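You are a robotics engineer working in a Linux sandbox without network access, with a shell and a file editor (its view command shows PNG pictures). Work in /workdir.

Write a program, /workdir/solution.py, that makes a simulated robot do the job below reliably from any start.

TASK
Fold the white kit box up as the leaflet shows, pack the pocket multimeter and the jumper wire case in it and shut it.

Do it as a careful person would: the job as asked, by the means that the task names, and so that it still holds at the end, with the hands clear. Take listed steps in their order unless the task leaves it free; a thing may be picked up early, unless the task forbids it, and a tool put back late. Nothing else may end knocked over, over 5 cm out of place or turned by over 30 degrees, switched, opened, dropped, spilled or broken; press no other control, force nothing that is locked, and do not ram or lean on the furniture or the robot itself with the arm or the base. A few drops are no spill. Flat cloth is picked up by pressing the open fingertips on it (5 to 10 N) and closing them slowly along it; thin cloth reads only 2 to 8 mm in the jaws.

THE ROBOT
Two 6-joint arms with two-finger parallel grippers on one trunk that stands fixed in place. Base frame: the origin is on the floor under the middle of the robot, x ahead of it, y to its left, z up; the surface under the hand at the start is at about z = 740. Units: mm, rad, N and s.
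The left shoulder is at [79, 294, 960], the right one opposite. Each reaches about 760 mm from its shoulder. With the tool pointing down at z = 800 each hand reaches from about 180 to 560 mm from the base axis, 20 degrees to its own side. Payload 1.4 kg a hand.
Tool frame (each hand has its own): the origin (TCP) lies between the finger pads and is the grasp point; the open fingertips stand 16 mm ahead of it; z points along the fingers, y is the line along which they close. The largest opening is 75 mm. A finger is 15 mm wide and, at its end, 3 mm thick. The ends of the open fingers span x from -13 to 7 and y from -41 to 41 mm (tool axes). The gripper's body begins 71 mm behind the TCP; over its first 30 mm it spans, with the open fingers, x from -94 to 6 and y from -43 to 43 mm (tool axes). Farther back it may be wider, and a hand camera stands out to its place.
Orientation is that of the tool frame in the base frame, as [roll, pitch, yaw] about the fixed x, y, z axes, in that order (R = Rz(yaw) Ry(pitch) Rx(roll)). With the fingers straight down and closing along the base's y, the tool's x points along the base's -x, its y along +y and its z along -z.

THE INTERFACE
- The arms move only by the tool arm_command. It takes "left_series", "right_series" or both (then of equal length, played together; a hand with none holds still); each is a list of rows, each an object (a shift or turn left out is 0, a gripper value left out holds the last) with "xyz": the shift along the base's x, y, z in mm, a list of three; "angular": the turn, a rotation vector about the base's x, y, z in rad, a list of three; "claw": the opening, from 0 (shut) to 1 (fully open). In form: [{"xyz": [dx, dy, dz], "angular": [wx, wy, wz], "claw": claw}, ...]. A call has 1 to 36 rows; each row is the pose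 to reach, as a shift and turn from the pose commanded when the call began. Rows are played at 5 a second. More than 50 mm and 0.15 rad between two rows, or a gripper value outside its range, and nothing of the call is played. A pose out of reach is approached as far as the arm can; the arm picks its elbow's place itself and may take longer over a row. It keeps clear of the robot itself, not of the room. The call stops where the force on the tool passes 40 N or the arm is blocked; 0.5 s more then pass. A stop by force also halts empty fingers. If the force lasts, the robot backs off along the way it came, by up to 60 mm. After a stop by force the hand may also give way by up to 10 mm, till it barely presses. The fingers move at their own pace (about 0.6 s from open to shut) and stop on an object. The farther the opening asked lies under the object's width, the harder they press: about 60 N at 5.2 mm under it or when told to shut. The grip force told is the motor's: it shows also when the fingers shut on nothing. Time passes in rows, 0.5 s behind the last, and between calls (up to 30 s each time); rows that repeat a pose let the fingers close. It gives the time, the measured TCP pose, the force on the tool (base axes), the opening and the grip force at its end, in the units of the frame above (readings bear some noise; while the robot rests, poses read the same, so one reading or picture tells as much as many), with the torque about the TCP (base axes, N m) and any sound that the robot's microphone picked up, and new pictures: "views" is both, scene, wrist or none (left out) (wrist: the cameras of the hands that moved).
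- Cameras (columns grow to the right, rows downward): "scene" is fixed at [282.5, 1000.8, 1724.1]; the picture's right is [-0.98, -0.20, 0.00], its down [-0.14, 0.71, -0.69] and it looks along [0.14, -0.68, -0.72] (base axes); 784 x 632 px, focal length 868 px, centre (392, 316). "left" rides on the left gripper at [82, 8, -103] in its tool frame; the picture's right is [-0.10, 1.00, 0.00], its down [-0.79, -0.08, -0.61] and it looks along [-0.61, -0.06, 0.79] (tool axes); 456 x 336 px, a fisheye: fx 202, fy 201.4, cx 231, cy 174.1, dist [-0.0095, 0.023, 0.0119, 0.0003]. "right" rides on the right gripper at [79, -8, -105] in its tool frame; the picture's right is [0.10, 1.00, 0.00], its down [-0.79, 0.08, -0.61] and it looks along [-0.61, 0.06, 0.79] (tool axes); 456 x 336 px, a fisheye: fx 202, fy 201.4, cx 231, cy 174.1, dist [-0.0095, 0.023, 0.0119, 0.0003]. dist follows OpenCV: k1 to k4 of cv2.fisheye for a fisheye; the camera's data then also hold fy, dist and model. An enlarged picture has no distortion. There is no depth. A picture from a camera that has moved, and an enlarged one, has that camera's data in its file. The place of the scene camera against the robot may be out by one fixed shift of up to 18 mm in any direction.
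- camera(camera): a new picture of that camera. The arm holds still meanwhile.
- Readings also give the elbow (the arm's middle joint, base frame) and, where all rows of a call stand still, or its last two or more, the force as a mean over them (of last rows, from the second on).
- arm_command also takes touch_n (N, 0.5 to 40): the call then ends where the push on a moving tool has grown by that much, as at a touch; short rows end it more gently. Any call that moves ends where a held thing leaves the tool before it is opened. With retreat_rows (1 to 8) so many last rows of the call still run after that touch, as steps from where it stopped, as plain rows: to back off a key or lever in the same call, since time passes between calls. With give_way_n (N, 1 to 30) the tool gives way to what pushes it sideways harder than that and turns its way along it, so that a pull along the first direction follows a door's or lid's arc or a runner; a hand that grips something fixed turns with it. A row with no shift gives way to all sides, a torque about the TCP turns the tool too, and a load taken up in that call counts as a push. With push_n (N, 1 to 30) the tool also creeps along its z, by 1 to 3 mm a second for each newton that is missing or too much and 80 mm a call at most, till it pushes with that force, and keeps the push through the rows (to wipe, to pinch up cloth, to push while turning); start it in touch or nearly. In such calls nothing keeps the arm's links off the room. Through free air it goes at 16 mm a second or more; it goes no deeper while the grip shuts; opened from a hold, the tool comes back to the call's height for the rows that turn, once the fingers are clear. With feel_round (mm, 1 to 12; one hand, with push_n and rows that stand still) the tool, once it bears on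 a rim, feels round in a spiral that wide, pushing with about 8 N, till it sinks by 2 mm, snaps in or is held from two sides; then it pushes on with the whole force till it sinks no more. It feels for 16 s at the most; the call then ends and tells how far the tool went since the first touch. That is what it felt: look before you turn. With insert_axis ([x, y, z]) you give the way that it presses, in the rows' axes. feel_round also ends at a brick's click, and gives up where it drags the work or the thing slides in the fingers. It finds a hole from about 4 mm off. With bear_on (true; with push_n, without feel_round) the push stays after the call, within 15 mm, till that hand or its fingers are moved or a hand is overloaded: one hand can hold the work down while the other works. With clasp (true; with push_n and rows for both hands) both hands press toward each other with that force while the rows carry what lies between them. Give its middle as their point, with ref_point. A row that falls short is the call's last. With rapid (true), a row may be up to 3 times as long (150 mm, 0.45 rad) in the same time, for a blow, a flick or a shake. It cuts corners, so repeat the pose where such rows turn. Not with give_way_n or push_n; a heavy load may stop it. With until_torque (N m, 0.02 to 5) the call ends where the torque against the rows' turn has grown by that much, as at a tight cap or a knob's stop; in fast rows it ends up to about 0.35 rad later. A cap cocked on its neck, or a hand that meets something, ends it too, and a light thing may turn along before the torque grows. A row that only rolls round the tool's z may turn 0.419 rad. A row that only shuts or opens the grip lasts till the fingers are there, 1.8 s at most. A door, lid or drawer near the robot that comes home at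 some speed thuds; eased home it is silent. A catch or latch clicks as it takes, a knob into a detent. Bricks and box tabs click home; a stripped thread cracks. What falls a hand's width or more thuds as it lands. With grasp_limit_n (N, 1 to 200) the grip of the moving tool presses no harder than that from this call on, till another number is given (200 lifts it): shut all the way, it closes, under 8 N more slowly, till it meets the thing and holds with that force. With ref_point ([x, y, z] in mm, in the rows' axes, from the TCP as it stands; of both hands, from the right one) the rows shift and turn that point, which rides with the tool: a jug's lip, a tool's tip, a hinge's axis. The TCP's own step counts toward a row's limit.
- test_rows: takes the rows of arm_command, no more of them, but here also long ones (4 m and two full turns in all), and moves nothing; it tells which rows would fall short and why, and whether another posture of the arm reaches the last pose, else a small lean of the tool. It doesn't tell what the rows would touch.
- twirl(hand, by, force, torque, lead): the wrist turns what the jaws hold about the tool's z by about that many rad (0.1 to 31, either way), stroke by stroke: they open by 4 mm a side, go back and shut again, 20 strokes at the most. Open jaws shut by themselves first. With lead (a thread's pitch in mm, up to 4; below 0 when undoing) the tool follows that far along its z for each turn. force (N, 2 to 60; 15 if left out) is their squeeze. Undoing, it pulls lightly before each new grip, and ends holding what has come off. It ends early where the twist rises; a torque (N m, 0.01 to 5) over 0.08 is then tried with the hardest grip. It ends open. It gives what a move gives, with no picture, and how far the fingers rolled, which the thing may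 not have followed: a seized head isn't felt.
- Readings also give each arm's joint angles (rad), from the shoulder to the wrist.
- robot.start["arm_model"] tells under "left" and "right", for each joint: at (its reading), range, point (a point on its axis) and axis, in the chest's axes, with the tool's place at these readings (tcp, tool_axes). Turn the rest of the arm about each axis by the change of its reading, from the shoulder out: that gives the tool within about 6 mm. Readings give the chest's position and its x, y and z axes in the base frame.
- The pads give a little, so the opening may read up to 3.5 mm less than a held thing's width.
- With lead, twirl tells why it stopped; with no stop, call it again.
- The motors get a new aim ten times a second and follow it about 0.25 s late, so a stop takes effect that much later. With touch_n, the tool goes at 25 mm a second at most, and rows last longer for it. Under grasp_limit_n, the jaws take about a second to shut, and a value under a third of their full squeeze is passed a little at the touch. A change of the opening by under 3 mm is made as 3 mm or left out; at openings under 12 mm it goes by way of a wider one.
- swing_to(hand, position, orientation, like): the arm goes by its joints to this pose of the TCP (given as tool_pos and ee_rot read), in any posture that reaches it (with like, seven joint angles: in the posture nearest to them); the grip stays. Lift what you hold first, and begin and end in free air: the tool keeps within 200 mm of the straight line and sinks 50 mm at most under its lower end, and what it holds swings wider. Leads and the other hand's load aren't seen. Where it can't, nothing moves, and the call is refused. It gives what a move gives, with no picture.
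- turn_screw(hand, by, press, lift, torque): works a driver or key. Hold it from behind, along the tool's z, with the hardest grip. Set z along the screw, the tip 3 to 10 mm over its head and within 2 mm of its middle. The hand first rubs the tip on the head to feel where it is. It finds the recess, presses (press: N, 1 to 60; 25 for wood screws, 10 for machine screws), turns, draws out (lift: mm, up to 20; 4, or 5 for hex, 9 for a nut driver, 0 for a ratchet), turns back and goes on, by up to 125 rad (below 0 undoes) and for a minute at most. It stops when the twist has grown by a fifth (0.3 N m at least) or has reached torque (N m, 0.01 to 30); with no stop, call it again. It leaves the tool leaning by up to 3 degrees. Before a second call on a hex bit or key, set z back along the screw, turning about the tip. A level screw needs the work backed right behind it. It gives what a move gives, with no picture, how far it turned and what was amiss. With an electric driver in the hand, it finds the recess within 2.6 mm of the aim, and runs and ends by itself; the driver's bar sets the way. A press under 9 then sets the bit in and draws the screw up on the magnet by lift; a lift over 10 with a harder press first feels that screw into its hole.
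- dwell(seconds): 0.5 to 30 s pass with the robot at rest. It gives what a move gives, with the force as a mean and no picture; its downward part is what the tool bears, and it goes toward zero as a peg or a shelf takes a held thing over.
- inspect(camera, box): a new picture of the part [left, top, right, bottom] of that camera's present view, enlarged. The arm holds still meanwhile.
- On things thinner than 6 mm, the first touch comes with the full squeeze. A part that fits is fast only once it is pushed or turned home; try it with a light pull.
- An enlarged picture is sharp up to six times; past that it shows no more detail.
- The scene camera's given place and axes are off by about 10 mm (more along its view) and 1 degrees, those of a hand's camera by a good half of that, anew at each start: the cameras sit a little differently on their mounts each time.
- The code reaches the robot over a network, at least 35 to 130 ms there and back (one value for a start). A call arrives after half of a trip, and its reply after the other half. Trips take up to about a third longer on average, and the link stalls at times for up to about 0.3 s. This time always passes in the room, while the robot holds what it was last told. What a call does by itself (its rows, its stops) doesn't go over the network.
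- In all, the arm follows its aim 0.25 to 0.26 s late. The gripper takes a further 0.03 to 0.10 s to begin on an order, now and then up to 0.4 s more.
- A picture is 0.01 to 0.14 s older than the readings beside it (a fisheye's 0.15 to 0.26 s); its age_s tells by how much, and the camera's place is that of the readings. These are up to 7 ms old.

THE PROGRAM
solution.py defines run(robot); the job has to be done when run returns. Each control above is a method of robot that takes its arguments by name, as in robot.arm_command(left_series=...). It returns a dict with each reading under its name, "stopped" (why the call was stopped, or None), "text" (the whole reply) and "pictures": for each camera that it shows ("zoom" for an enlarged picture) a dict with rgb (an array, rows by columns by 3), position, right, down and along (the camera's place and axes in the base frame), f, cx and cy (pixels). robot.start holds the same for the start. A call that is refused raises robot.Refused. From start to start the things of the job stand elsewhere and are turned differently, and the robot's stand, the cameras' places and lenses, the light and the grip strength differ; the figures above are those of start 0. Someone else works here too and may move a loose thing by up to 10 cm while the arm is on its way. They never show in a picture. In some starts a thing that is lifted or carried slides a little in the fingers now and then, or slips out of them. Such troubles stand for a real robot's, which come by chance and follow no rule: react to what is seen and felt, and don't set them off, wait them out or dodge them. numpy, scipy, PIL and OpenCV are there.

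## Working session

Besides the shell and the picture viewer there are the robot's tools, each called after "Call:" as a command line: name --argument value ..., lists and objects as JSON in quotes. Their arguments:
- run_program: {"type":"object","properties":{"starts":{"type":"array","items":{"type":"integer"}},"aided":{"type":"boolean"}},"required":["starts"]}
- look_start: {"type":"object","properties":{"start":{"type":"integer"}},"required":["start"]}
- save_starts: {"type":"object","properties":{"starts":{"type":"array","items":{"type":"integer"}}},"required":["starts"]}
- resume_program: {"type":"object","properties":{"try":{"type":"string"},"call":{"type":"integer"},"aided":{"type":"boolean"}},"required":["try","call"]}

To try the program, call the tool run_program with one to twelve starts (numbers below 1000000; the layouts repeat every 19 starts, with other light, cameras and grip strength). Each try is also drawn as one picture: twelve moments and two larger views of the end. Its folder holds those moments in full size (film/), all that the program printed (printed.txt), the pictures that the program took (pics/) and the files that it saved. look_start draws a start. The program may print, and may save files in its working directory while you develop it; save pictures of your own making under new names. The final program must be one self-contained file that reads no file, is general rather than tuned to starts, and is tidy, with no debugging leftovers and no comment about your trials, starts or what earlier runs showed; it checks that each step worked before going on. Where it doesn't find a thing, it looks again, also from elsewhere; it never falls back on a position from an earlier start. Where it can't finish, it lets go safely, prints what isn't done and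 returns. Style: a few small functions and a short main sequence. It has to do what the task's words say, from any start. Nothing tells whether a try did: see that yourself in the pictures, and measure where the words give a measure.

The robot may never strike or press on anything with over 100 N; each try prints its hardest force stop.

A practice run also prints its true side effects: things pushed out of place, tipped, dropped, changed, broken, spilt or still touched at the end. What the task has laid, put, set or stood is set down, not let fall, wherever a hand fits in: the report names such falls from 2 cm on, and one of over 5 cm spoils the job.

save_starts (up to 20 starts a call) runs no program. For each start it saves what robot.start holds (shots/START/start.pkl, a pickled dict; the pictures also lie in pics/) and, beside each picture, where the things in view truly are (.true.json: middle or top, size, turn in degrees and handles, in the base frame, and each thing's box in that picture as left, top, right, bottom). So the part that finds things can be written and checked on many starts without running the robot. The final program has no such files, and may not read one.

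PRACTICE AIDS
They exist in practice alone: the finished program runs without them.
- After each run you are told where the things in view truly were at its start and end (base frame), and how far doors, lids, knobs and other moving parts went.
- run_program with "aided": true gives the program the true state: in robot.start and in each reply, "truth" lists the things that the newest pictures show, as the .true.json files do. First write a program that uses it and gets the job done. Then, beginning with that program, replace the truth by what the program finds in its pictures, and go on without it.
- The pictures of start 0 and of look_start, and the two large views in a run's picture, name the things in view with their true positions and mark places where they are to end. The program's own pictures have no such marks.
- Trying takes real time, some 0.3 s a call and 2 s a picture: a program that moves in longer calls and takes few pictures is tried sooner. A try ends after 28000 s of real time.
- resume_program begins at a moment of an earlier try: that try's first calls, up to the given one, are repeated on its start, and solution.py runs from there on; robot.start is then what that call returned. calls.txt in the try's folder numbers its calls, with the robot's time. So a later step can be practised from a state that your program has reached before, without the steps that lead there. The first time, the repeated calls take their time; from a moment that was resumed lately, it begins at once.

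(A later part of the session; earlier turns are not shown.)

Call:
run_program --starts '[38,39,40,41,42,43,44,45,48,52,54,55]' --aided true

```text
start 38: the program ran to its end; ended at 1278 s after 645 calls; force stops 0; side effects: none; picture: runs/094_start38/film.png
truly, at the start (base frame, mm): white kit box middle [355.0, 145.0, 741.0], turned 22.0 degrees; pocket multimeter middle [308.0, -149.0, 751.0], turned 38.0 degrees; white kit box inside top [354.0, 147.0, 743.0], turned 22.0 degrees; jumper wire case middle [461.0, -93.0, 749.0], turned -78.0 degrees; white kit box back wall middle [315.0, 243.0, 741.0], turned to -0.0 degrees (shut 90.0, open 0.0); white kit box left back ear middle [204.0, 197.0, 741.0], turned to 0.0 degrees (shut 90.0, open 0.0); white kit box left side middle [244.0, 100.0, 741.0], turned to 0.0 degrees (shut 90.0, open 0.0); white kit box lid middle [277.0, 335.0, 741.0], turned to -0.0 degrees (shut 90.0, open 0.0); white kit box left lid wing middle [174.0, 296.0, 741.0], turned to 0.0 degrees (shut 90.0, open 0.0); white kit box front wall middle [395.0, 48.0, 741.0], turned to -0.0 degrees (shut 90.0, open 0.0); white kit box left front ear middle [284.0, 0.0, 741.0], turned to -0.0 degrees (shut 90.0, open 0.0); white kit box right back ear middle [426.0, 288.0, 741.0], turned to 0.0 degrees (shut 90.0, open 0.0); white kit box right side middle [466.0, 191.0, 741.0], turned to 0.0 degrees (shut 90.0, open 0.0); white kit box wall top middle [405.0, 23.0, 741.0], turned to -0.0 degrees (shut 90.0, open 0.0); white kit box inner wall middle [415.0, -1.0, 741.0], turned to 0.0 degrees (shut 90.0, open 0.0); white kit box right lid wing middle [377.0, 380.0, 741.0], turned to 0.0 degrees (shut 90.0, open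 0.0)
truly, at the end (base frame, mm): white kit box middle [381.0, 59.0, 741.0], turned 1.0 degrees; pocket multimeter middle [284.0, -220.0, 751.0], turned -45.0 degrees; white kit box inside top [381.0, 61.0, 743.0], turned 1.0 degrees; jumper wire case middle [382.0, -261.0, 749.0], turned -45.0 degrees; white kit box lid flap middle [373.0, 360.0, 742.0], turned to 0.2 degrees (shut 90.0, open 0.0); white kit box left lid wing middle [266.0, 265.0, 742.0], turned to 0.2 degrees (shut 90.0, open 0.0); white kit box lid middle [376.0, 264.0, 742.0], turned to -0.1 degrees (shut 90.0, open 0.0); white kit box right lid wing middle [473.0, 270.0, 759.0], turned to 72.3 degrees (shut 90.0, open 0.0); white kit box left back ear middle [309.0, 137.0, 765.0], turned to 86.9 degrees (shut 90.0, open 0.0); white kit box back wall middle [378.0, 164.0, 742.0], turned to 0.0 degrees (shut 90.0, open 0.0)
truly, parts that move: white kit box back wall turns from 90 (shut) to 0 (open) degrees: -0 at the start, -0.6 to 3.5 on the way, 0 at the end; white kit box left back ear turns from 90 (shut) to 0 (open) degrees: 0 at the start, -9.8 to 148.8 on the way, 86.9 at the end; white kit box left side turns from 90 (shut) to 0 (open) degrees: 0 at the start, 0 to 140.6 on the way, 90.2 at the end; white kit box lid turns from 90 (shut) to 0 (open) degrees: -0 at the start, -1.7 to 1.9 on the way, -0.1 at the end; white kit box left lid wing turns from 90 (shut) to 0 (open) degrees: 0 at the start, 0 to 0.2 on the way, 0.2 at the end; white kit box front wall turns from 90 (shut) to 0 (open) degrees: -0 at the start, -0.3 to 90.7 on the way, 89.5 at the end; white kit box left front ear turns from 90 (shut) to 0 (open) degrees: -0 at the start, -9.5 to 148.8 on the way, 89.6 at the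 end; white kit box right back ear turns from 90 (shut) to 0 (open) degrees: 0 at the start, -33.6 to 149.6 on the way, 86.9 at the end
Stopped, as the right lid wing is not in its place. Not done: folding the box up, packing it, shutting it

start 39: the program ran to its end; ended at 1545 s after 773 calls; force stops 1, the hardest at 40 N; side effects: none; picture: runs/094_start39/film.png
truly, at the start (base frame, mm): white kit box middle [266.0, 37.0, 741.0], turned -2.0 degrees; pocket multimeter middle [323.0, -246.0, 751.0], turned -104.0 degrees; white kit box inside top [266.0, 39.0, 743.0], turned -2.0 degrees; jumper wire case middle [484.0, -216.0, 749.0], turned -145.0 degrees; white kit box right side middle [386.0, 33.0, 741.0], turned to 0.0 degrees (shut 90.0, open 0.0); white kit box back wall middle [270.0, 143.0, 741.0], turned to -0.0 degrees (shut 90.0, open 0.0); white kit box right back ear middle [390.0, 137.0, 741.0], turned to 0.0 degrees (shut 90.0, open 0.0); white kit box right lid wing middle [384.0, 241.0, 741.0], turned to 0.0 degrees (shut 90.0, open 0.0); white kit box lid middle [274.0, 242.0, 741.0], turned to 0.0 degrees (shut 90.0, open 0.0); white kit box front wall middle [262.0, -68.0, 741.0], turned to -0.0 degrees (shut 90.0, open 0.0); white kit box right front ear middle [381.0, -75.0, 741.0], turned to -0.0 degrees (shut 90.0, open 0.0); white kit box inner wall middle [260.0, -121.0, 741.0], turned to 0.0 degrees (shut 90.0, open 0.0); white kit box left side middle [146.0, 42.0, 741.0], turned to 0.0 degrees (shut 90.0, open 0.0); white kit box left back ear middle [150.0, 147.0, 741.0], turned to 0.0 degrees (shut 90.0, open 0.0); white kit box wall top middle [261.0, -95.0, 741.0], turned to -0.0 degrees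 (shut 90.0, open 0.0); white kit box left lid wing middle [164.0, 250.0, 741.0], turned to 0.0 degrees (shut 90.0, open 0.0)
truly, at the end (base frame, mm): white kit box middle [376.0, 54.0, 741.0], turned -1.0 degrees; white kit box inside top [376.0, 56.0, 743.0], turned -1.0 degrees; white kit box back wall middle [377.0, 137.0, 765.0], turned to 87.5 degrees (shut 90.0, open 0.0)
truly, parts that move: white kit box right side turns from 90 (shut) to 0 (open) degrees: 0 at the start, 0 to 148.5 on the way, 89.6 at the end; white kit box back wall turns from 90 (shut) to 0 (open) degrees: -0 at the start, -0.5 to 90.5 on the way, 87.5 at the end; white kit box right back ear turns from 90 (shut) to 0 (open) degrees: 0 at the start, -29.1 to 149.3 on the way, 89.4 at the end; white kit box right lid wing turns from 90 (shut) to 0 (open) degrees: 0 at the start, 0 to 172 on the way, 100.8 at the end; white kit box lid turns from 90 (shut) to 0 (open) degrees: 0 at the start, -1.6 to 94.9 on the way, 93.8 at the end; white kit box front wall turns from 90 (shut) to 0 (open) degrees: -0 at the start, -1.7 to 90.6 on the way, 89.5 at the end; white kit box right front ear turns from 90 (shut) to 0 (open) degrees: -0 at the start, -28.6 to 148.9 on the way, 89.6 at the end; white kit box inner wall turns from 90 (shut) to 0 (open) degrees: 0 at the start, 0 to 130.4 on the way, 100.7 at the end
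The box is folded up, packed and shut.

start 40: the program ran to its end; ended at 2156 s after 1274 calls; force stops 1, the hardest at 40 N; side effects: none; picture: runs/094_start40/film.png
truly, at the start (base frame, mm): white kit box middle [298.0, 143.0, 741.0], turned 2.0 degrees; pocket multimeter middle [252.0, -182.0, 751.0], turned -140.0 degrees; white kit box inside top [298.0, 145.0, 743.0], turned 2.0 degrees; jumper wire case middle [410.0, -170.0, 749.0], turned -52.0 degrees; white kit box front wall middle [302.0, 38.0, 741.0], turned to -0.0 degrees (shut 90.0, open 0.0); white kit box back wall middle [294.0, 248.0, 741.0], turned to -0.0 degrees (shut 90.0, open 0.0); white kit box right side middle [418.0, 148.0, 741.0], turned to 0.0 degrees (shut 90.0, open 0.0); white kit box left side middle [178.0, 138.0, 741.0], turned to 0.0 degrees (shut 90.0, open 0.0); white kit box wall top middle [303.0, 11.0, 741.0], turned to -0.0 degrees (shut 90.0, open 0.0); white kit box inner wall middle [304.0, -15.0, 741.0], turned to 0.0 degrees (shut 90.0, open 0.0); white kit box right front ear middle [422.0, 41.0, 741.0], turned to -0.0 degrees (shut 90.0, open 0.0); white kit box left front ear middle [182.0, 31.0, 741.0], turned to -0.0 degrees (shut 90.0, open 0.0); white kit box right back ear middle [414.0, 253.0, 741.0], turned to 0.0 degrees (shut 90.0, open 0.0); white kit box left back ear middle [174.0, 243.0, 741.0], turned to 0.0 degrees (shut 90.0, open 0.0); white kit box lid middle [290.0, 348.0, 741.0], turned to 0.0 degrees (shut 90.0, open 0.0); white kit box right lid wing middle [400.0, 356.0, 741.0], turned to 0.0 degrees (shut 90.0, open 0.0)
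truly, at the end (base frame, mm): white kit box middle [379.0, 43.0, 741.0], turned -2.0 degrees; pocket multimeter middle [252.0, -182.0, 751.0], turned -140.0 degrees; white kit box inside top [379.0, 44.0, 743.0], turned -2.0 degrees; jumper wire case middle [382.0, -262.0, 749.0], turned -1.0 degrees; white kit box lid flap middle [391.0, 343.0, 742.0], turned to 0.5 degrees (shut 90.0, open 0.0); white kit box left lid wing middle [290.0, 255.0, 759.0], turned to 72.7 degrees (shut 90.0, open 0.0); white kit box lid middle [387.0, 248.0, 742.0], turned to -0.0 degrees (shut 90.0, open 0.0); white kit box right lid wing middle [475.0, 247.0, 759.0], turned to 102.4 degrees (shut 90.0, open 0.0); white kit box left back ear middle [312.0, 125.0, 765.0], turned to 87.2 degrees (shut 90.0, open 0.0); white kit box back wall middle [383.0, 148.0, 742.0], turned to 0.0 degrees (shut 90.0, open 0.0)
truly, parts that move: white kit box front wall turns from 90 (shut) to 0 (open) degrees: -0 at the start, -1.4 to 90.6 on the way, 89.4 at the end; white kit box back wall turns from 90 (shut) to 0 (open) degrees: -0 at the start, -1.1 to 3.9 on the way, 0 at the end; white kit box right side turns from 90 (shut) to 0 (open) degrees: 0 at the start, 0 to 149.4 on the way, 89.2 at the end; white kit box left side turns from 90 (shut) to 0 (open) degrees: 0 at the start, 0 to 149 on the way, 89.2 at the end; white kit box wall top turns from 90 (shut) to 0 (open) degrees: -0 at the start, -0.3 to 87.6 on the way, 82.9 at the end; white kit box inner wall turns from 90 (shut) to 0 (open) degrees: 0 at the start, 0 to 131.1 on the way, 96.1 at the end; white kit box right front ear turns from 90 (shut) to 0 (open) degrees: -0 at the start, -32 to 148.7 on the way, 89.6 at the end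; white kit box left front ear turns from 90 (shut) to 0 (open) degrees: -0 at the start, -30.2 to 149.5 on the way, 89.6 at the end
Stopped, as the left lid wing is not in its place. Not done: folding the box up, packing it, shutting it

start 41: the program ran to its end; ended at 1689 s after 850 calls; force stops 1, the hardest at 40 N; side effects: none; picture: runs/094_start41/film.png
truly, at the start (base frame, mm): white kit box middle [498.0, 268.0, 741.0], turned -15.0 degrees; pocket multimeter middle [415.0, -128.0, 751.0], turned -148.0 degrees; white kit box inside top [499.0, 270.0, 743.0], turned -15.0 degrees; jumper wire case middle [549.0, -12.0, 749.0], turned 157.0 degrees; white kit box left front ear middle [355.0, 195.0, 741.0], turned to -0.0 degrees (shut 90.0, open 0.0); white kit box left side middle [382.0, 299.0, 741.0], turned to 0.0 degrees (shut 90.0, open 0.0); white kit box left back ear middle [409.0, 400.0, 741.0], turned to 0.0 degrees (shut 90.0, open 0.0); white kit box front wall middle [471.0, 166.0, 741.0], turned to -0.0 degrees (shut 90.0, open 0.0); white kit box wall top middle [465.0, 140.0, 741.0], turned to -0.0 degrees (shut 90.0, open 0.0); white kit box inner wall middle [458.0, 115.0, 741.0], turned to 0.0 degrees (shut 90.0, open 0.0); white kit box back wall middle [525.0, 370.0, 741.0], turned to -0.0 degrees (shut 90.0, open 0.0); white kit box left lid wing middle [445.0, 498.0, 741.0], turned to 0.0 degrees (shut 90.0, open 0.0); white kit box right front ear middle [587.0, 134.0, 741.0], turned to -0.0 degrees (shut 90.0, open 0.0); white kit box right side middle [614.0, 238.0, 741.0], turned to 0.0 degrees (shut 90.0, open 0.0); white kit box lid middle [550.0, 467.0, 741.0], turned to 0.0 degrees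 (shut 90.0, open 0.0); white kit box right back ear middle [641.0, 339.0, 741.0], turned to 0.0 degrees (shut 90.0, open 0.0)
truly, at the end (base frame, mm): white kit box back wall middle [381.0, 133.0, 765.0], turned to 90.2 degrees (shut 90.0, open 0.0)
truly, parts that move: white kit box left front ear turns from 90 (shut) to 0 (open) degrees: -0 at the start, -29.5 to 149.5 on the way, 89.6 at the end; white kit box left side turns from 90 (shut) to 0 (open) degrees: 0 at the start, 0 to 148.8 on the way, 89 at the end; white kit box left back ear turns from 90 (shut) to 0 (open) degrees: 0 at the start, -30.1 to 149.5 on the way, 93.1 at the end; white kit box front wall turns from 90 (shut) to 0 (open) degrees: -0 at the start, -3.3 to 90.6 on the way, 89.5 at the end; white kit box wall top turns from 90 (shut) to 0 (open) degrees: -0 at the start, -0.3 to 85.1 on the way, 77.3 at the end; white kit box inner wall turns from 90 (shut) to 0 (open) degrees: 0 at the start, 0 to 137.1 on the way, 101.6 at the end; white kit box back wall turns from 90 (shut) to 0 (open) degrees: -0 at the start, -0.7 to 91.6 on the way, 90.2 at the end; white kit box left lid wing turns from 90 (shut) to 0 (open) degrees: 0 at the start, -18.7 to 123.5 on the way, -17.4 at the end
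The box is folded up, packed and shut.

start 42: the program ran to its end; ended at 1599 s after 802 calls; force stops 1, the hardest at 40 N; side effects: none; picture: runs/094_start42/film.png
truly, at the start (base frame, mm): white kit box middle [493.0, 102.0, 741.0], turned 22.0 degrees; pocket multimeter middle [454.0, -315.0, 751.0], turned 154.0 degrees; white kit box inside top [492.0, 103.0, 743.0], turned 22.0 degrees; jumper wire case middle [720.0, -138.0, 749.0], turned 144.0 degrees; white kit box lid flap middle [381.0, 381.0, 741.0], turned to 0.0 degrees (shut 90.0, open 0.0); white kit box lid middle [417.0, 292.0, 741.0], turned to 0.0 degrees (shut 90.0, open 0.0); white kit box right lid wing middle [518.0, 336.0, 741.0], turned to 0.0 degrees (shut 90.0, open 0.0); white kit box left lid wing middle [313.0, 255.0, 741.0], turned to 0.0 degrees (shut 90.0, open 0.0); white kit box back wall middle [454.0, 200.0, 741.0], turned to -0.0 degrees (shut 90.0, open 0.0); white kit box right back ear middle [565.0, 243.0, 741.0], turned to 0.0 degrees (shut 90.0, open 0.0); white kit box left back ear middle [342.0, 155.0, 741.0], turned to 0.0 degrees (shut 90.0, open 0.0)
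truly, at the end (base frame, mm): white kit box back wall middle [385.0, 127.0, 765.0], turned to 87.4 degrees (shut 90.0, open 0.0)
truly, parts that move: white kit box lid flap turns from 90 (shut) to 0 (open) degrees: 0 at the start, 0 to 126.9 on the way, 86.3 at the end; white kit box lid turns from 90 (shut) to 0 (open) degrees: 0 at the start, -4.1 to 94.2 on the way, 93.4 at the end; white kit box right lid wing turns from 90 (shut) to 0 (open) degrees: 0 at the start, 0 to 172 on the way, 102.5 at the end; white kit box left lid wing turns from 90 (shut) to 0 (open) degrees: 0 at the start, 0 to 172 on the way, 102.4 at the end; white kit box back wall turns from 90 (shut) to 0 (open) degrees: -0 at the start, -1 to 90.5 on the way, 87.4 at the end; white kit box right back ear turns from 90 (shut) to 0 (open) degrees: 0 at the start, -75.6 to 149.2 on the way, 89.4 at the end; white kit box left back ear turns from 90 (shut) to 0 (open) degrees: 0 at the start, -29.4 to 149.5 on the way, 89.4 at the end; white kit box left side turns from 90 (shut) to 0 (open) degrees: 0 at the start, 0 to 148.6 on the way, 89.6 at the end
The box is folded up, packed and shut.

start 43: the program ran to its end; ended at 1419 s after 742 calls; force stops 1, the hardest at 40 N; side effects: none; picture: runs/094_start43/film.png
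truly, at the start (base frame, mm): white kit box middle [305.0, 24.0, 741.0], turned 3.0 degrees; pocket multimeter middle [419.0, -316.0, 751.0], turned -54.0 degrees; white kit box inside top [305.0, 26.0, 743.0], turned 3.0 degrees; jumper wire case middle [489.0, -167.0, 749.0], turned -86.0 degrees; white kit box back wall middle [300.0, 129.0, 741.0], turned to -0.0 degrees (shut 90.0, open 0.0); white kit box left side middle [185.0, 19.0, 741.0], turned to 0.0 degrees (shut 90.0, open 0.0); white kit box left back ear middle [181.0, 123.0, 741.0], turned to 0.0 degrees (shut 90.0, open 0.0); white kit box front wall middle [310.0, -81.0, 741.0], turned to -0.0 degrees (shut 90.0, open 0.0); white kit box left front ear middle [190.0, -89.0, 741.0], turned to -0.0 degrees (shut 90.0, open 0.0); white kit box right side middle [425.0, 30.0, 741.0], turned to 0.0 degrees (shut 90.0, open 0.0); white kit box wall top middle [311.0, -108.0, 741.0], turned to -0.0 degrees (shut 90.0, open 0.0); white kit box right back ear middle [420.0, 134.0, 741.0], turned to 0.0 degrees (shut 90.0, open 0.0); white kit box lid middle [296.0, 229.0, 741.0], turned to 0.0 degrees (shut 90.0, open 0.0); white kit box inner wall middle [312.0, -134.0, 741.0], turned to 0.0 degrees (shut 90.0, open 0.0); white kit box left lid wing middle [186.0, 227.0, 741.0], turned to 0.0 degrees (shut 90.0, open 0.0); white kit box right front ear middle [430.0, -78.0, 741.0], turned to -0.0 degrees (shut 90.0, open 0.0)
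truly, at the end (base frame, mm): white kit box middle [382.0, 46.0, 741.0], turned -3.0 degrees; white kit box back wall middle [386.0, 129.0, 765.0], turned to 87.4 degrees (shut 90.0, open 0.0)
truly, parts that move: white kit box back wall turns from 90 (shut) to 0 (open) degrees: -0 at the start, -0.4 to 90.5 on the way, 87.4 at the end; white kit box left side turns from 90 (shut) to 0 (open) degrees: 0 at the start, 0 to 150.3 on the way, 89.6 at the end; white kit box left back ear turns from 90 (shut) to 0 (open) degrees: 0 at the start, -35.6 to 149 on the way, 89.4 at the end; white kit box front wall turns from 90 (shut) to 0 (open) degrees: -0 at the start, -0.6 to 90.7 on the way, 89.5 at the end; white kit box left front ear turns from 90 (shut) to 0 (open) degrees: -0 at the start, -35 to 148.9 on the way, 89.6 at the end; white kit box right side turns from 90 (shut) to 0 (open) degrees: 0 at the start, 0 to 148.5 on the way, 89.6 at the end; white kit box wall top turns from 90 (shut) to 0 (open) degrees: -0 at the start, -1 to 82.5 on the way, 81.1 at the end; white kit box right back ear turns from 90 (shut) to 0 (open) degrees: 0 at the start, -28.8 to 149.2 on the way, 89.4 at the end
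The box is folded up, packed and shut.

start 44: the program ran to its end; ended at 1487 s after 771 calls; force stops 0; side effects: none; picture: runs/094_start44/film.png
truly, at the start (base frame, mm): white kit box middle [284.0, 235.0, 741.0], turned 7.0 degrees; pocket multimeter middle [552.0, -140.0, 751.0], turned 7.0 degrees; white kit box inside top [284.0, 236.0, 743.0], turned 7.0 degrees; jumper wire case middle [320.0, -125.0, 749.0], turned -85.0 degrees; white kit box right side middle [403.0, 249.0, 741.0], turned to 0.0 degrees (shut 90.0, open 0.0); white kit box right front ear middle [416.0, 142.0, 741.0], turned to -0.0 degrees (shut 90.0, open 0.0); white kit box front wall middle [297.0, 130.0, 741.0], turned to -0.0 degrees (shut 90.0, open 0.0); white kit box right back ear middle [390.0, 353.0, 741.0], turned to 0.0 degrees (shut 90.0, open 0.0); white kit box wall top middle [300.0, 103.0, 741.0], turned to -0.0 degrees (shut 90.0, open 0.0); white kit box back wall middle [271.0, 339.0, 741.0], turned to -0.0 degrees (shut 90.0, open 0.0); white kit box inner wall middle [303.0, 77.0, 741.0], turned to 0.0 degrees (shut 90.0, open 0.0); white kit box left side middle [165.0, 220.0, 741.0], turned to 0.0 degrees (shut 90.0, open 0.0); white kit box left front ear middle [178.0, 114.0, 741.0], turned to -0.0 degrees (shut 90.0, open 0.0); white kit box right lid wing middle [368.0, 455.0, 741.0], turned to 0.0 degrees (shut 90.0, open 0.0); white kit box left back ear middle [152.0, 324.0, 741.0], turned to 0.0 degrees (shut 90.0, open 0.0); leaflet middle [651.0, 199.0, 873.0], turned -85.0 degrees
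truly, at the end (base frame, mm): white kit box middle [385.0, 48.0, 741.0], turned -6.0 degrees; white kit box left back ear middle [323.0, 133.0, 765.0], turned to 89.4 degrees (shut 90.0, open 0.0); white kit box back wall middle [394.0, 130.0, 765.0], turned to 87.4 degrees (shut 90.0, open 0.0)
truly, parts that move: white kit box right side turns from 90 (shut) to 0 (open) degrees: 0 at the start, 0 to 149.3 on the way, 89.6 at the end; white kit box right front ear turns from 90 (shut) to 0 (open) degrees: -0 at the start, -31.6 to 148.7 on the way, 89.6 at the end; white kit box front wall turns from 90 (shut) to 0 (open) degrees: -0 at the start, -1 to 90.7 on the way, 89.5 at the end; white kit box right back ear turns from 90 (shut) to 0 (open) degrees: 0 at the start, -32.1 to 149.1 on the way, 89.4 at the end; white kit box wall top turns from 90 (shut) to 0 (open) degrees: -0 at the start, -1.3 to 82.7 on the way, 80.9 at the end; white kit box back wall turns from 90 (shut) to 0 (open) degrees: -0 at the start, -0.8 to 90.5 on the way, 87.4 at the end; white kit box inner wall turns from 90 (shut) to 0 (open) degrees: 0 at the start, 0 to 136.5 on the way, 98.1 at the end; white kit box left side turns from 90 (shut) to 0 (open) degrees: 0 at the start, 0 to 149.9 on the way, 89.6 at the end
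The box is folded up, packed and shut.

start 45: the program ran to its end; ended at 1730 s after 838 calls; force stops 1, the hardest at 40 N; side effects: none; picture: runs/094_start45/film.png
truly, at the start (base frame, mm): white kit box middle [277.0, 149.0, 741.0], turned 8.0 degrees; pocket multimeter middle [248.0, -201.0, 751.0], turned -151.0 degrees; white kit box inside top [276.0, 151.0, 743.0], turned 8.0 degrees; jumper wire case middle [556.0, -142.0, 749.0], turned 11.0 degrees; white kit box right side middle [396.0, 167.0, 741.0], turned to 0.0 degrees (shut 90.0, open 0.0); white kit box right back ear middle [380.0, 270.0, 741.0], turned to 0.0 degrees (shut 90.0, open 0.0); white kit box right front ear middle [411.0, 60.0, 741.0], turned to -0.0 degrees (shut 90.0, open 0.0); white kit box back wall middle [262.0, 254.0, 741.0], turned to -0.0 degrees (shut 90.0, open 0.0); white kit box front wall middle [292.0, 45.0, 741.0], turned to -0.0 degrees (shut 90.0, open 0.0); white kit box wall top middle [296.0, 19.0, 741.0], turned to -0.0 degrees (shut 90.0, open 0.0); white kit box inner wall middle [299.0, -7.0, 741.0], turned to 0.0 degrees (shut 90.0, open 0.0); white kit box left side middle [158.0, 132.0, 741.0], turned to 0.0 degrees (shut 90.0, open 0.0); white kit box right lid wing middle [356.0, 371.0, 741.0], turned to 0.0 degrees (shut 90.0, open 0.0); white kit box lid middle [247.0, 353.0, 741.0], turned to 0.0 degrees (shut 90.0, open 0.0); white kit box left back ear middle [143.0, 236.0, 741.0], turned to 0.0 degrees (shut 90.0, open 0.0); white kit box left front ear middle [173.0, 26.0, 741.0], turned to -0.0 degrees (shut 90.0, open 0.0)
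truly, at the end (base frame, mm): white kit box back wall middle [380.0, 133.0, 765.0], turned to 87.5 degrees (shut 90.0, open 0.0)
truly, parts that move: white kit box right side turns from 90 (shut) to 0 (open) degrees: 0 at the start, 0 to 148.9 on the way, 89.6 at the end; white kit box right back ear turns from 90 (shut) to 0 (open) degrees: 0 at the start, -30.6 to 149.2 on the way, 89.4 at the end; white kit box right front ear turns from 90 (shut) to 0 (open) degrees: -0 at the start, -30 to 149.1 on the way, 89.6 at the end; white kit box back wall turns from 90 (shut) to 0 (open) degrees: -0 at the start, -0.5 to 90.5 on the way, 87.5 at the end; white kit box front wall turns from 90 (shut) to 0 (open) degrees: -0 at the start, -3.1 to 90.7 on the way, 89.5 at the end; white kit box wall top turns from 90 (shut) to 0 (open) degrees: -0 at the start, -0.3 to 83.6 on the way, 80.8 at the end; white kit box inner wall turns from 90 (shut) to 0 (open) degrees: 0 at the start, 0 to 131.5 on the way, 98.3 at the end; white kit box left side turns from 90 (shut) to 0 (open) degrees: 0 at the start, 0 to 160.1 on the way, 91.3 at the end
Trying again, as the jumper wire case is not where it was.
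Trying again, as the jumper wire case is not where it was.
Trying again, as the jumper wire case is not where it was.
Trying again, as the jumper wire case is not where it was.
The box is folded up, packed and shut.

start 48: the program ran to its end; ended at 1667 s after 824 calls; force stops 1, the hardest at 40 N; side effects: none; picture: runs/094_start48/film.png
truly, at the start (base frame, mm): white kit box middle [316.0, 71.0, 741.0], turned 11.0 degrees; pocket multimeter middle [384.0, -183.0, 751.0], turned -14.0 degrees; white kit box inside top [316.0, 72.0, 743.0], turned 11.0 degrees; jumper wire case middle [508.0, -180.0, 749.0], turned -176.0 degrees; white kit box left side middle [198.0, 48.0, 741.0], turned to 0.0 degrees (shut 90.0, open 0.0); white kit box front wall middle [336.0, -33.0, 741.0], turned to -0.0 degrees (shut 90.0, open 0.0); white kit box left front ear middle [219.0, -58.0, 741.0], turned to -0.0 degrees (shut 90.0, open 0.0); white kit box back wall middle [296.0, 174.0, 741.0], turned to -0.0 degrees (shut 90.0, open 0.0); white kit box wall top middle [341.0, -59.0, 741.0], turned to -0.0 degrees (shut 90.0, open 0.0); white kit box left back ear middle [179.0, 151.0, 741.0], turned to 0.0 degrees (shut 90.0, open 0.0); white kit box inner wall middle [346.0, -85.0, 741.0], turned to 0.0 degrees (shut 90.0, open 0.0); white kit box right side middle [434.0, 93.0, 741.0], turned to 0.0 degrees (shut 90.0, open 0.0); white kit box right front ear middle [455.0, -12.0, 741.0], turned to -0.0 degrees (shut 90.0, open 0.0); white kit box right back ear middle [414.0, 196.0, 741.0], turned to 0.0 degrees (shut 90.0, open 0.0); white kit box lid middle [277.0, 272.0, 741.0], turned to 0.0 degrees (shut 90.0, open 0.0); white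 kit box left lid wing middle [168.0, 254.0, 741.0], turned to 0.0 degrees (shut 90.0, open 0.0)
truly, at the end (base frame, mm): white kit box left back ear middle [317.0, 125.0, 765.0], turned to 89.4 degrees (shut 90.0, open 0.0); white kit box back wall middle [387.0, 129.0, 765.0], turned to 87.5 degrees (shut 90.0, open 0.0)
truly, parts that move: white kit box left side turns from 90 (shut) to 0 (open) degrees: 0 at the start, 0 to 148.5 on the way, 89.6 at the end; white kit box front wall turns from 90 (shut) to 0 (open) degrees: -0 at the start, -0.3 to 90.6 on the way, 89.5 at the end; white kit box left front ear turns from 90 (shut) to 0 (open) degrees: -0 at the start, -28.3 to 149 on the way, 89.6 at the end; white kit box back wall turns from 90 (shut) to 0 (open) degrees: -0 at the start, -0.5 to 90.5 on the way, 87.5 at the end; white kit box wall top turns from 90 (shut) to 0 (open) degrees: -0 at the start, -0 to 80.4 on the way, 77.5 at the end; white kit box left back ear turns from 90 (shut) to 0 (open) degrees: 0 at the start, -28.8 to 149.2 on the way, 89.4 at the end; white kit box inner wall turns from 90 (shut) to 0 (open) degrees: 0 at the start, -0.1 to 125.8 on the way, 101.5 at the end; white kit box right side turns from 90 (shut) to 0 (open) degrees: 0 at the start, 0 to 149.3 on the way, 89.6 at the end
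The box is folded up, packed and shut.

start 52: the program ran to its end; ended at 2334 s after 1482 calls; force stops 1, the hardest at 40 N; side effects: none; picture: runs/094_start52/film.png
truly, at the start (base frame, mm): white kit box middle [322.0, 163.0, 741.0], turned 22.0 degrees; pocket multimeter middle [340.0, -173.0, 751.0], turned 18.0 degrees; white kit box inside top [322.0, 165.0, 743.0], turned 22.0 degrees; jumper wire case middle [517.0, -74.0, 749.0], turned -178.0 degrees; white kit box back wall middle [282.0, 261.0, 741.0], turned to -0.0 degrees (shut 90.0, open 0.0); white kit box right back ear middle [393.0, 306.0, 741.0], turned to 0.0 degrees (shut 90.0, open 0.0); white kit box right side middle [433.0, 209.0, 741.0], turned to 0.0 degrees (shut 90.0, open 0.0); white kit box lid middle [244.0, 353.0, 741.0], turned to 0.0 degrees (shut 90.0, open 0.0); white kit box right lid wing middle [344.0, 398.0, 741.0], turned to 0.0 degrees (shut 90.0, open 0.0); white kit box left back ear middle [172.0, 214.0, 741.0], turned to 0.0 degrees (shut 90.0, open 0.0); white kit box left side middle [211.0, 117.0, 741.0], turned to 0.0 degrees (shut 90.0, open 0.0); white kit box front wall middle [363.0, 66.0, 741.0], turned to -0.0 degrees (shut 90.0, open 0.0); white kit box right front ear middle [474.0, 110.0, 741.0], turned to -0.0 degrees (shut 90.0, open 0.0); leaflet middle [614.0, 230.0, 873.0], turned -97.0 degrees; white kit box left lid wing middle [141.0, 314.0, 741.0], turned to 0.0 degrees (shut 90.0, open 0.0); white kit box wall top middle [373.0, 41.0, 741.0], turned to -0.0 degrees (shut 90.0, open 0.0)
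truly, at the end (base frame, mm): white kit box middle [369.0, 51.0, 741.0], turned 0.0 degrees; white kit box back wall middle [370.0, 133.0, 765.0], turned to 87.4 degrees (shut 90.0, open 0.0); leaflet middle [614.0, 230.0, 873.0], turned -97.0 degrees
truly, parts that move: white kit box back wall turns from 90 (shut) to 0 (open) degrees: -0 at the start, -0.4 to 90.5 on the way, 87.4 at the end; white kit box right back ear turns from 90 (shut) to 0 (open) degrees: 0 at the start, -73.5 to 147.1 on the way, 89.4 at the end; white kit box right side turns from 90 (shut) to 0 (open) degrees: 0 at the start, 0 to 159.3 on the way, 90.4 at the end; white kit box lid turns from 90 (shut) to 0 (open) degrees: 0 at the start, -5.2 to 94.9 on the way, 93.6 at the end; white kit box right lid wing turns from 90 (shut) to 0 (open) degrees: 0 at the start, 0 to 172 on the way, 102 at the end; white kit box left back ear turns from 90 (shut) to 0 (open) degrees: 0 at the start, -34 to 148.7 on the way, 89.4 at the end; white kit box left side turns from 90 (shut) to 0 (open) degrees: 0 at the start, 0 to 149.9 on the way, 90 at the end; white kit box front wall turns from 90 (shut) to 0 (open) degrees: -0 at the start, -0.7 to 90.6 on the way, 89.5 at the end
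The box is folded up, packed and shut.

start 54: the program ran to its end; ended at 1226 s after 593 calls; force stops 0; side effects: none; picture: runs/094_start54/film.png
truly, at the start (base frame, mm): white kit box middle [308.0, -52.0, 741.0], turned 7.0 degrees; pocket multimeter middle [347.0, -291.0, 751.0], turned -169.0 degrees; white kit box inside top [308.0, -50.0, 743.0], turned 7.0 degrees; jumper wire case middle [559.0, -181.0, 749.0], turned 60.0 degrees; white kit box back wall middle [295.0, 52.0, 741.0], turned to -0.0 degrees (shut 90.0, open 0.0); white kit box inner wall middle [327.0, -209.0, 741.0], turned to 0.0 degrees (shut 90.0, open 0.0); white kit box wall top middle [324.0, -183.0, 741.0], turned to -0.0 degrees (shut 90.0, open 0.0); white kit box left back ear middle [176.0, 37.0, 741.0], turned to 0.0 degrees (shut 90.0, open 0.0); white kit box lid middle [283.0, 152.0, 741.0], turned to 0.0 degrees (shut 90.0, open 0.0); white kit box front wall middle [321.0, -157.0, 741.0], turned to -0.0 degrees (shut 90.0, open 0.0); white kit box left lid wing middle [173.0, 141.0, 741.0], turned to 0.0 degrees (shut 90.0, open 0.0); white kit box left side middle [189.0, -67.0, 741.0], turned to 0.0 degrees (shut 90.0, open 0.0); white kit box right back ear middle [414.0, 66.0, 741.0], turned to 0.0 degrees (shut 90.0, open 0.0); white kit box right front ear middle [440.0, -144.0, 741.0], turned to -0.0 degrees (shut 90.0, open 0.0); white kit box right lid wing middle [392.0, 168.0, 741.0], turned to 0.0 degrees (shut 90.0, open 0.0); white kit box left front ear middle [202.0, -173.0, 741.0], turned to -0.0 degrees (shut 90.0, open 0.0)
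truly, at the end (base frame, mm): white kit box middle [384.0, 57.0, 741.0], turned 1.0 degrees; pocket multimeter middle [389.0, -302.0, 751.0], turned 90.0 degrees; white kit box inside top [384.0, 59.0, 743.0], turned 1.0 degrees; jumper wire case middle [559.0, -181.0, 749.0], turned 60.0 degrees; white kit box lid flap middle [380.0, 358.0, 742.0], turned to 0.1 degrees (shut 90.0, open 0.0); white kit box left lid wing middle [271.0, 264.0, 742.0], turned to 0.3 degrees (shut 90.0, open 0.0); white kit box lid middle [381.0, 263.0, 742.0], turned to -0.1 degrees (shut 90.0, open 0.0); white kit box right lid wing middle [478.0, 267.0, 759.0], turned to 73.5 degrees (shut 90.0, open 0.0); white kit box left back ear middle [312.0, 136.0, 765.0], turned to 87.3 degrees (shut 90.0, open 0.0); white kit box back wall middle [382.0, 163.0, 742.0], turned to 0.1 degrees (shut 90.0, open 0.0)
truly, parts that move: white kit box back wall turns from 90 (shut) to 0 (open) degrees: -0 at the start, -0.6 to 4.1 on the way, 0.1 at the end; white kit box inner wall turns from 90 (shut) to 0 (open) degrees: 0 at the start, -0.7 to 131.7 on the way, 101 at the end; white kit box wall top turns from 90 (shut) to 0 (open) degrees: -0 at the start, -0 to 80.6 on the way, 77.9 at the end; white kit box left back ear turns from 90 (shut) to 0 (open) degrees: 0 at the start, -29.5 to 149.2 on the way, 87.3 at the end; white kit box lid turns from 90 (shut) to 0 (open) degrees: 0 at the start, -5 to 1.2 on the way, -0.1 at the end; white kit box front wall turns from 90 (shut) to 0 (open) degrees: -0 at the start, -0.3 to 90.6 on the way, 89.5 at the end; white kit box left lid wing turns from 90 (shut) to 0 (open) degrees: 0 at the start, 0 to 0.3 on the way, 0.3 at the end; white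 kit box left side turns from 90 (shut) to 0 (open) degrees: 0 at the start, 0 to 148.6 on the way, 89.2 at the end
Stopped, as the right lid wing is not in its place. Not done: folding the box up, packing it, shutting it

start 55: the program ran to its end; ended at 1672 s after 839 calls; force stops 0; side effects: none; picture: runs/094_start55/film.png
truly, at the start (base frame, mm): white kit box middle [331.0, 142.0, 741.0], turned 9.0 degrees; pocket multimeter middle [457.0, -237.0, 751.0], turned 149.0 degrees; white kit box inside top [331.0, 144.0, 743.0], turned 9.0 degrees; jumper wire case middle [509.0, -82.0, 749.0], turned -50.0 degrees; white kit box front wall middle [348.0, 38.0, 741.0], turned to -0.0 degrees (shut 90.0, open 0.0); white kit box left side middle [213.0, 123.0, 741.0], turned to 0.0 degrees (shut 90.0, open 0.0); white kit box wall top middle [352.0, 12.0, 741.0], turned to -0.0 degrees (shut 90.0, open 0.0); white kit box back wall middle [315.0, 246.0, 741.0], turned to -0.0 degrees (shut 90.0, open 0.0); white kit box left front ear middle [230.0, 17.0, 741.0], turned to -0.0 degrees (shut 90.0, open 0.0); white kit box right side middle [450.0, 161.0, 741.0], turned to 0.0 degrees (shut 90.0, open 0.0); white kit box inner wall middle [357.0, -14.0, 741.0], turned to 0.0 degrees (shut 90.0, open 0.0); white kit box left back ear middle [196.0, 227.0, 741.0], turned to 0.0 degrees (shut 90.0, open 0.0); white kit box right front ear middle [467.0, 55.0, 741.0], turned to -0.0 degrees (shut 90.0, open 0.0); white kit box right back ear middle [433.0, 265.0, 741.0], turned to 0.0 degrees (shut 90.0, open 0.0); white kit box lid middle [299.0, 345.0, 741.0], turned to 0.0 degrees (shut 90.0, open 0.0); white kit box left lid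 wing middle [190.0, 331.0, 741.0], turned to 0.0 degrees (shut 90.0, open 0.0)
truly, at the end (base frame, mm): white kit box middle [390.0, 50.0, 741.0], turned -3.0 degrees; white kit box back wall middle [394.0, 132.0, 765.0], turned to 87.4 degrees (shut 90.0, open 0.0)
truly, parts that move: white kit box front wall turns from 90 (shut) to 0 (open) degrees: -0 at the start, -0.3 to 90.6 on the way, 89.5 at the end; white kit box left side turns from 90 (shut) to 0 (open) degrees: 0 at the start, 0 to 146.1 on the way, 89.7 at the end; white kit box wall top turns from 90 (shut) to 0 (open) degrees: -0 at the start, -1 to 82.5 on the way, 80.6 at the end; white kit box back wall turns from 90 (shut) to 0 (open) degrees: -0 at the start, -0.6 to 90.5 on the way, 87.4 at the end; white kit box left front ear turns from 90 (shut) to 0 (open) degrees: -0 at the start, -22.7 to 148.8 on the way, 89.6 at the end; white kit box right side turns from 90 (shut) to 0 (open) degrees: 0 at the start, 0 to 149 on the way, 90.2 at the end; white kit box inner wall turns from 90 (shut) to 0 (open) degrees: 0 at the start, -0.9 to 125.8 on the way, 98.4 at the end; white kit box left back ear turns from 90 (shut) to 0 (open) degrees: 0 at the start, -23 to 148.7 on the way, 89.4 at the end
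Trying again, as no room to fold the right front ear.
Trying again, as no room to fold the right front ear.
The box is folded up, packed and shut.
```

```bash
cd /workdir; for r in 38 54; do echo == $r; grep -n -A400 "plan raise the right lid wing" runs/094_start$r/log.txt | cut -c1-200 | head -42; done
```

```text
== 38
126: plan raise the right lid wing left 65 0 -1 25.0 strain
127- look 42 164/180s1 385,59,-0.9 rs=91 ls=90 rfe=88 lfe=89 rbe=88 lbe=87 fw=91 wt=80 iw=99 | d0,2,0.4 
128- [896.9]  closed l [121.2 223. -6.7][ 74.3 222.4 -3. ] e[-2.8 -0.4 -6.6][-0.2 0.9 0.7] w47.0 F[ 7 -1 26] t[ 0 1 -1 0 0 0] 
129- [907.0] rocked l [118.2 223.1 8.1][ 74.2 222.8 -3.5] e[-3.1 -0. -9.3][-0.7 1.5 0.3] w45.6 F[ 2 1 24] t[ 0 1 -1 0 0 0] | d-0,2,0.4 rlw=24
130- [920.7]  closed l [120.6 223.1 -7. ][ 71.2 222.6 -3.3] e[-4.7 -0.2 -6.8][-0.3 0.6 0.6] w49.6 F[ 8 -1 26] t[ 0 0 0 -1 0 0] 
131- [932.3] rocked l [116.6 221.2 11. ][ 83.8 221.2 -3.5] e[ 1.5 -1.5 -11.4][-1.2 -0.6 -0.4] w35.8 F[ 2 0 18] t[ 0 0 0 -1 0 0] | d-0,2,0.4 rlw=36
132-STOP 934.1 row 2 (left hand): the arm was blocked (hand on something outsid [] 2/2 q [ 10  42 121  17  87 -78] dq [ 0  6  5 15 -7  3] gap 143 F [0 0 0]
133- [949.5]  closed l [119.2 222.5 -7. ][ 71.9 222.1 -3.2] e[-5. -0.9 -6.8][-0.2 0.9 0.5] w47.4 F[ 6 -1 25] t[0 0 0 0 0 0] 
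134- [961.6] rocked l [115.1 221.8 10.4][ 83. 221.7 -3.4] e[ 0.5 -1.1 -11.5][-1.1 0.1 -0.2] w34.9 F[ 2 0 19] t[0 0 0 0 0 0] | d-0,2,0.4 rlw=45
135-STOP 963.4 row 2 (left hand): the arm was blocked (hand on something outsid [] 2/2 q [ 10  42 121  17  87 -78] dq [ 0  6  4 16 -7  3] gap 144 F [1 0 0]
136-STOP 967.5 row 7 (right hand): the arm was blocked (hand on something outsi [] 7/7 q [ 57  42 124   1  85 -54] dq [ 0  5  4 16 -3  3] gap 140 F [1 0 0]
137- plan bend the right lid wing left 65 0 -1 25.0 strain
138- look 43 166/184s1 385,59,-0.9 rs=91 ls=89 rfe=88 lfe=89 rbe=88 lbe=87 fw=91 wt=80 iw=99 rlw=20 | d-1,2,0.2 
139- [991.9]  pinched l [ 89.2 222.1 24.3][ 87.3 222.1 24.6] e[-5.5 -0.9 -4.6][-0.1 1.4 0.2] w1.9 F[ 5 0 -2] t 
140- [996.1] in l [ 73.7 223.2 20. ][ 60.8 223.2 12. ] e[-4.2 0.2 -4.2][-0.3 1.1 -0.1] w15.2 F[3 0 2] t | d-2,2,1.1 rlw=122
141- [1008.4] peak l [ 82.9 220.9 0.2][ 60.5 221. -1.2] e[ 6.6 -2.1 -8.1][-0.6 -1.7 -0.3] w22.4 F[ 2 0 11] t | d-2,2,1.2 rlw=96
142- plan look z[-0.0,-0.0,-1.0]x[0.02,1.0,-0.0] 25.0 strain
143-[1014.6] #44 bend right lid wing 177/180s4 177/180s1 > rlw=66 382,57,-0.0 | d1,4,0.4 rlw=96
144- plan bend the right lid wing left 65 0 -1 25.0 strain
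145- look 45 171/199s1 383,59,0.1 rs=90 ls=90 rfe=88 lfe=89 rbe=87 lbe=87 fw=92 wt=80 iw=99 rlw=68 | d1,2,0.3 
146- [1033.0]  pinched l [ 90.4 224.1 22.2][ 88.4 224.1 22.5] e[-4. 1. -2.9][0.2 1.1 0.3] w2.1 F[3 0 0] t 
147- [1037.2] in l [ 75.8 224.2 19.4][ 62.7 224.2 11.2] e[-2.3 1.1 -5. ][0. 0.7 0.1] w15.4 F[4 0 0] t | d-0,3,1.0 rlw=122
148- [1049.5] peak l [ 84.7 221.3 0.4][ 62.1 221.4 -1.2] e[ 8.2 -1.7 -8. ][-0.5 -2.1 -0.2] w22.6 F[ 2 0 10] t | d-0,3,1.1 rlw=96
149- plan look z[0.0,-0.0,-1.0]x[-0.0,1.0,-0.0] 25.0 strain
150-[1055.7] #46 bend right lid wing 179/180s4 179/180s0 > rlw=69 381,58,0.8 | d2,4,0.5 rlw=96
151- plan bend the right lid wing left 65 0 -1 25.0 strain
152- look 47 182/197s2 381,59,0.6 rs=90 ls=91 rfe=88 lfe=89 rbe=86 lbe=86 fw=92 wt=80 iw=99 rlw=71 | d1,3,0.6 fw=90
153- [1074.5]  pinched l [ 89.4 222.1 21.6][ 87.3 222. 21.9] e[-5. -1. -3.5][-0.2 1.1 0.5] w2.1 F[ 2 0 -1] t 
154- [1078.8] in l [ 75.3 223.5 18.4][ 62.2 223.5 10.3] e[-2.7 0.5 -5.9][-0.3 1. -0. ] w15.4 F[3 1 0] t | d0,3,1.4 fw=90 rlw=122
155- [1091.0] peak l [ 83.8 220.7 0.5][ 61.3 220.8 -1.1] e[ 7.4 -2.3 -7.9][-0.6 -2. -0.3] w22.6 F[ 3 0 11] t | d0,3,1.4 fw=90 rlw=96
156- plan look z[0.0,-0.0,-1.0]x[-0.01,1.0,-0.0] 25.0 strain
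157-[1097.3] #48 bend right lid wing 177/179s4 177/179s1 > 379,59,1.8 | d2,4,0.3 rlw=96
158- plan bend the right lid wing left 65 0 -1 25.0 strain
159- look 49 177/198s2 379,60,1.6 rs=90 ls=91 rfe=88 lfe=89 rbe=84 lbe=86 fw=92 wt=80 iw=99 rlw=72 | d2,2,0.6 rbe=87 fw=90
160- [1114.1]  pinched l [ 88.4 223.9 18.9][ 86.3 223.9 19.1] e[-6. 0.7 -6.4][0.3 1.2 0.5] w2.1 F[ 1 0 -2] t 
161- [1118.3] in l [ 72.9 225.8 17.4][ 60. 225.7 9.5] e[-4.9 2.6 -6.7][-0.2 1.4 0.5] w15.2 F[3 1 0] t | d0,4,2.1 rbe=87 fw=90 rlw=122
162- [1130.6] peak l [ 80.6 221.8 -0.1][ 58.2 221.9 -1.3] e[ 4.4 -1.3 -8.4][-0.2 -1.2 -0.3] w22.4 F[ 3 0 11] t | d0,4,2.1 rbe=87 fw=90 rlw=96
163- plan look z[0.0,-0.0,-1.0]x[-0.03,1.0,-0.0] 25.0 strain
164-[1136.8] #50 bend right lid wing 176/178s4 175/178s1 > 378,60,3.3 | d2,4,0.4 rbe=87 rlw=96
165- plan move the box left side left 0 0 1 25.0 strain
166- look 51 130/134s1 376,60,3.1 rs=90 ls=91 rfe=88 lfe=89 rbe=86 lbe=85 fw=92 wt=81 iw=99 rlw=70 | d4,4,0.6 fw=90 rlw=96
167- plan look z[-0.01,-0.26,-0.97]x[0.03,0.97,-0.26] 25.0 strain
== 54
110: plan raise the right lid wing left 65 0 -1 25.0 strain
111- look 38 142/190s1 382,52,-1.6 rs=90 ls=90 rfe=88 lfe=88 rbe=88 lbe=88 fw=91 wt=80 iw=99 | d3,-1,-0.3 
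112- [834.8]  closed l [121.7 221.3 -8.5][ 72.2 220.7 -4.8] e[-3.6 -2.2 -8.3][-0.2 0.6 0.7] w49.6 F[ 9 0 25] t[0 0 0 0 0 0] 
113- [844.5] rocked l [118.5 220.7 7.7][ 72.2 220.3 -5.1] e[ -4.2 -2.4 -10.2][-1.1 0.9 0.2] w48.0 F[ 3 0 23] t[0 0 0 0 0 0] | d3,-1,-0.3 rlw=25
114- [858.4]  closed l [121.2 221.3 -8.5][ 71.8 220.9 -4.8] e[-4.1 -2. -8.3][-0.5 0.6 0.4] w49.6 F[ 7 -1 23] t[0 0 0 0 0 0] 
115- [870.0] rocked l [116.9 219.2 9.8][ 84.2 218.9 -4.4] e[ 2. -3.6 -12.2][-1.9 -0.2 -0.3] w35.6 F[ 4 0 16] t[0 0 0 0 0 0] | d3,-1,-0.3 rlw=37
116-STOP 871.8 row 2 (left hand): the arm was blocked (hand on something outsid [] 2/2 q [ 13  41 123  14  88 -79] dq [ 0  6  5 15 -7  3] gap 144 F [ 1  0 -1]
117-STOP 876.0 row 7 (right hand): the arm was blocked (hand on something outsi [] 7/7 q [ 57  41 125   1  88 -50] dq [ 0  6  4 15 -4  3] gap 135 F [0 1 0]
118- [892.1]  closed l [120.1 221.3 -8.5][ 73.1 221.4 -4.8] e[-4.1 -1.8 -8.3][-0.3 0.7 -0.1] w47.2 F[ 7 -1 24] t[0 0 0 0 0 0] 
119- [904.4] rocked l [115.4 220.2 9. ][ 83.4 220.2 -4.8] e[ 0.8 -2.6 -12.8][-1.4 0. -0.5] w34.8 F[ 3 0 19] t[0 0 0 0 0 0] | d2,-1,-0.2 rlw=46
120-STOP 906.2 row 2 (left hand): the arm was blocked (hand on something outsid [] 2/2 q [ 13  41 123  14  88 -80] dq [ 0  6  5 15 -6  3] gap 145 F [0 0 1]
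121- plan bend the right lid wing left 65 0 -1 25.0 strain
122- look 39 162/191s1 382,53,-1.5 rs=90 ls=90 rfe=88 lfe=88 rbe=88 lbe=88 fw=91 wt=80 iw=99 rlw=20 | d2,-2,-0.3 
123- [931.2]  pinched l [ 90.9 223. 24. ][ 88.9 223. 24.3] e[-3.9 -0.1 -4.9][0. 1. 0.5] w2.0 F[ 2 0 -2] t 
124- [935.4] in l [ 75.3 223.1 20.2][ 62.5 223.1 12. ] e[-2.6 -0. -4.1][-0.3 0.7 0.2] w15.2 F[3 0 1] t | d1,-1,0.3 rlw=122
125- [947.8] peak l [ 84.9 220.1 0.2][ 62.6 220.2 -1.4] e[ 8.6 -2.8 -8.1][-0.9 -2.1 -0.4] w22.4 F[ 3 0 10] t | d1,-1,0.3 rlw=96
126- plan look z[-0.0,-0.0,-1.0]x[0.03,1.0,-0.0] 25.0 strain
127-[954.1] #40 bend right lid wing 172/174s4 171/174s1 > rlw=66 380,52,-0.6 | d3,-0,-0.2 rlw=96
128- plan bend the right lid wing left 65 0 -1 25.0 strain
129- look 41 147/184s1 380,53,-0.6 rs=90 ls=90 rfe=88 lfe=88 rbe=87 lbe=87 fw=91 wt=80 iw=99 rlw=68 | d3,-1,-0.3 
130- [970.7]  pinched l [ 89.7 222.3 19.9][ 87.7 222.3 20.1] e[-4.7 -0.7 -5.2][-0.3 1.1 0.7] w2.0 F[2 0 0] t 
131- [974.9] in l [ 74.2 223.7 17.9][ 61.3 223.8 9.8] e[-3.8 0.7 -6.3][-0.1 0.9 -0.1] w15.2 F[4 0 0] t | d1,-0,0.9 rlw=122
132- [987.2] peak l [ 82.8 221. -0.2][ 61.6 221.1 -1.7] e[ 7. -1.9 -8.5][-0.7 -1.9 -0.3] w21.2 F[ 4 -1 10] t | d1,-0,0.9 rlw=97
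133- plan look z[-0.0,-0.0,-1.0]x[0.01,1.0,-0.0] 25.0 strain
134-[993.5] #42 bend right lid wing 171/174s4 170/173s1 > rlw=70 378,53,0.8 | d3,-0,-0.3 rlw=97
135- plan bend the right lid wing left 65 0 -1 25.0 strain
136- look 43 154/185s1 377,54,0.6 rs=90 ls=90 rfe=88 lfe=88 rbe=86 lbe=87 fw=91 wt=80 iw=99 rlw=71 | d4,-1,-0.2 
137- [1010.6]  pinched l [ 89.2 223.6 18.4][ 87.2 223.6 18.7] e[-5.2 0.5 -6.7][0.1 1.2 0.8] w2.0 F[ 4 0 -2] t 
138- [1015.0] in l [ 71.8 225.8 17.8][ 58.9 225.7 9.8] e[-6. 2.5 -6.3][0. 1.4 0.6] w15.2 F[4 1 1] t | d2,1,1.6 rlw=122
139- [1027.3] peak l [ 80. 222.1 -0.4][ 57.7 222.2 -1.6] e[ 4. -0.9 -8.5][-0.3 -1. -0.1] w22.4 F[ 3 0 10] t | d2,1,1.6 rlw=96
140- plan look z[0.0,-0.0,-1.0]x[-0.01,1.0,-0.0] 25.0 strain
141-[1033.5] #44 bend right lid wing 173/175s4 172/174s1 > 376,55,2.6 | d3,-0,-0.3 rlw=96
142- plan bend the right lid wing left 65 0 -1 25.0 strain
143- look 45 156/186s1 375,55,2.5 rs=90 ls=90 rfe=88 lfe=88 rbe=85 lbe=86 fw=92 wt=80 iw=99 rlw=72 | d4,-1,-0.3 
144- [1051.2]  pinched l [ 90.6 222.7 19.3][ 88.6 222.6 19.5] e[-3.8 -0.5 -5.8][0.1 0.9 0.6] w2.0 F[ 3 0 -2] t 
145- [1055.4] in l [ 73.2 224.9 17.6][ 60.3 224.8 9.6] e[-4.6 1.7 -6.5][-0.1 1.4 0.6] w15.2 F[ 4 0 -1] t | d2,1,1.4 rlw=122
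146- [1067.8] peak l [ 81.2 221.9 -0. ][ 58.8 222. -1.3] e[ 5.1 -1.1 -8.2][-0.5 -1.2 -0.1] w22.4 F[3 0 9] t | d2,1,1.4 rlw=96
147- plan look z[0.0,-0.0,-1.0]x[-0.04,1.0,-0.0] 25.0 strain
148-[1074.0] #46 bend right lid wing 173/178s4 173/177s1 > 374,56,4.2 | d3,-0,-0.3 rbe=87 rlw=96
149- plan move the box right side left 0 0 -1 25.0 strain
150- look 47 145/155s1 374,56,4.0 rs=91 ls=90 rfe=88 lfe=88 rbe=84 lbe=87 fw=91 wt=81 iw=99 rlw=71 | d3,1,-0.1 rbe=87 wt=78
151- plan look z[-0.0,-0.0,-1.0]x[0.03,1.0,-0.0] 19.2 joints
```

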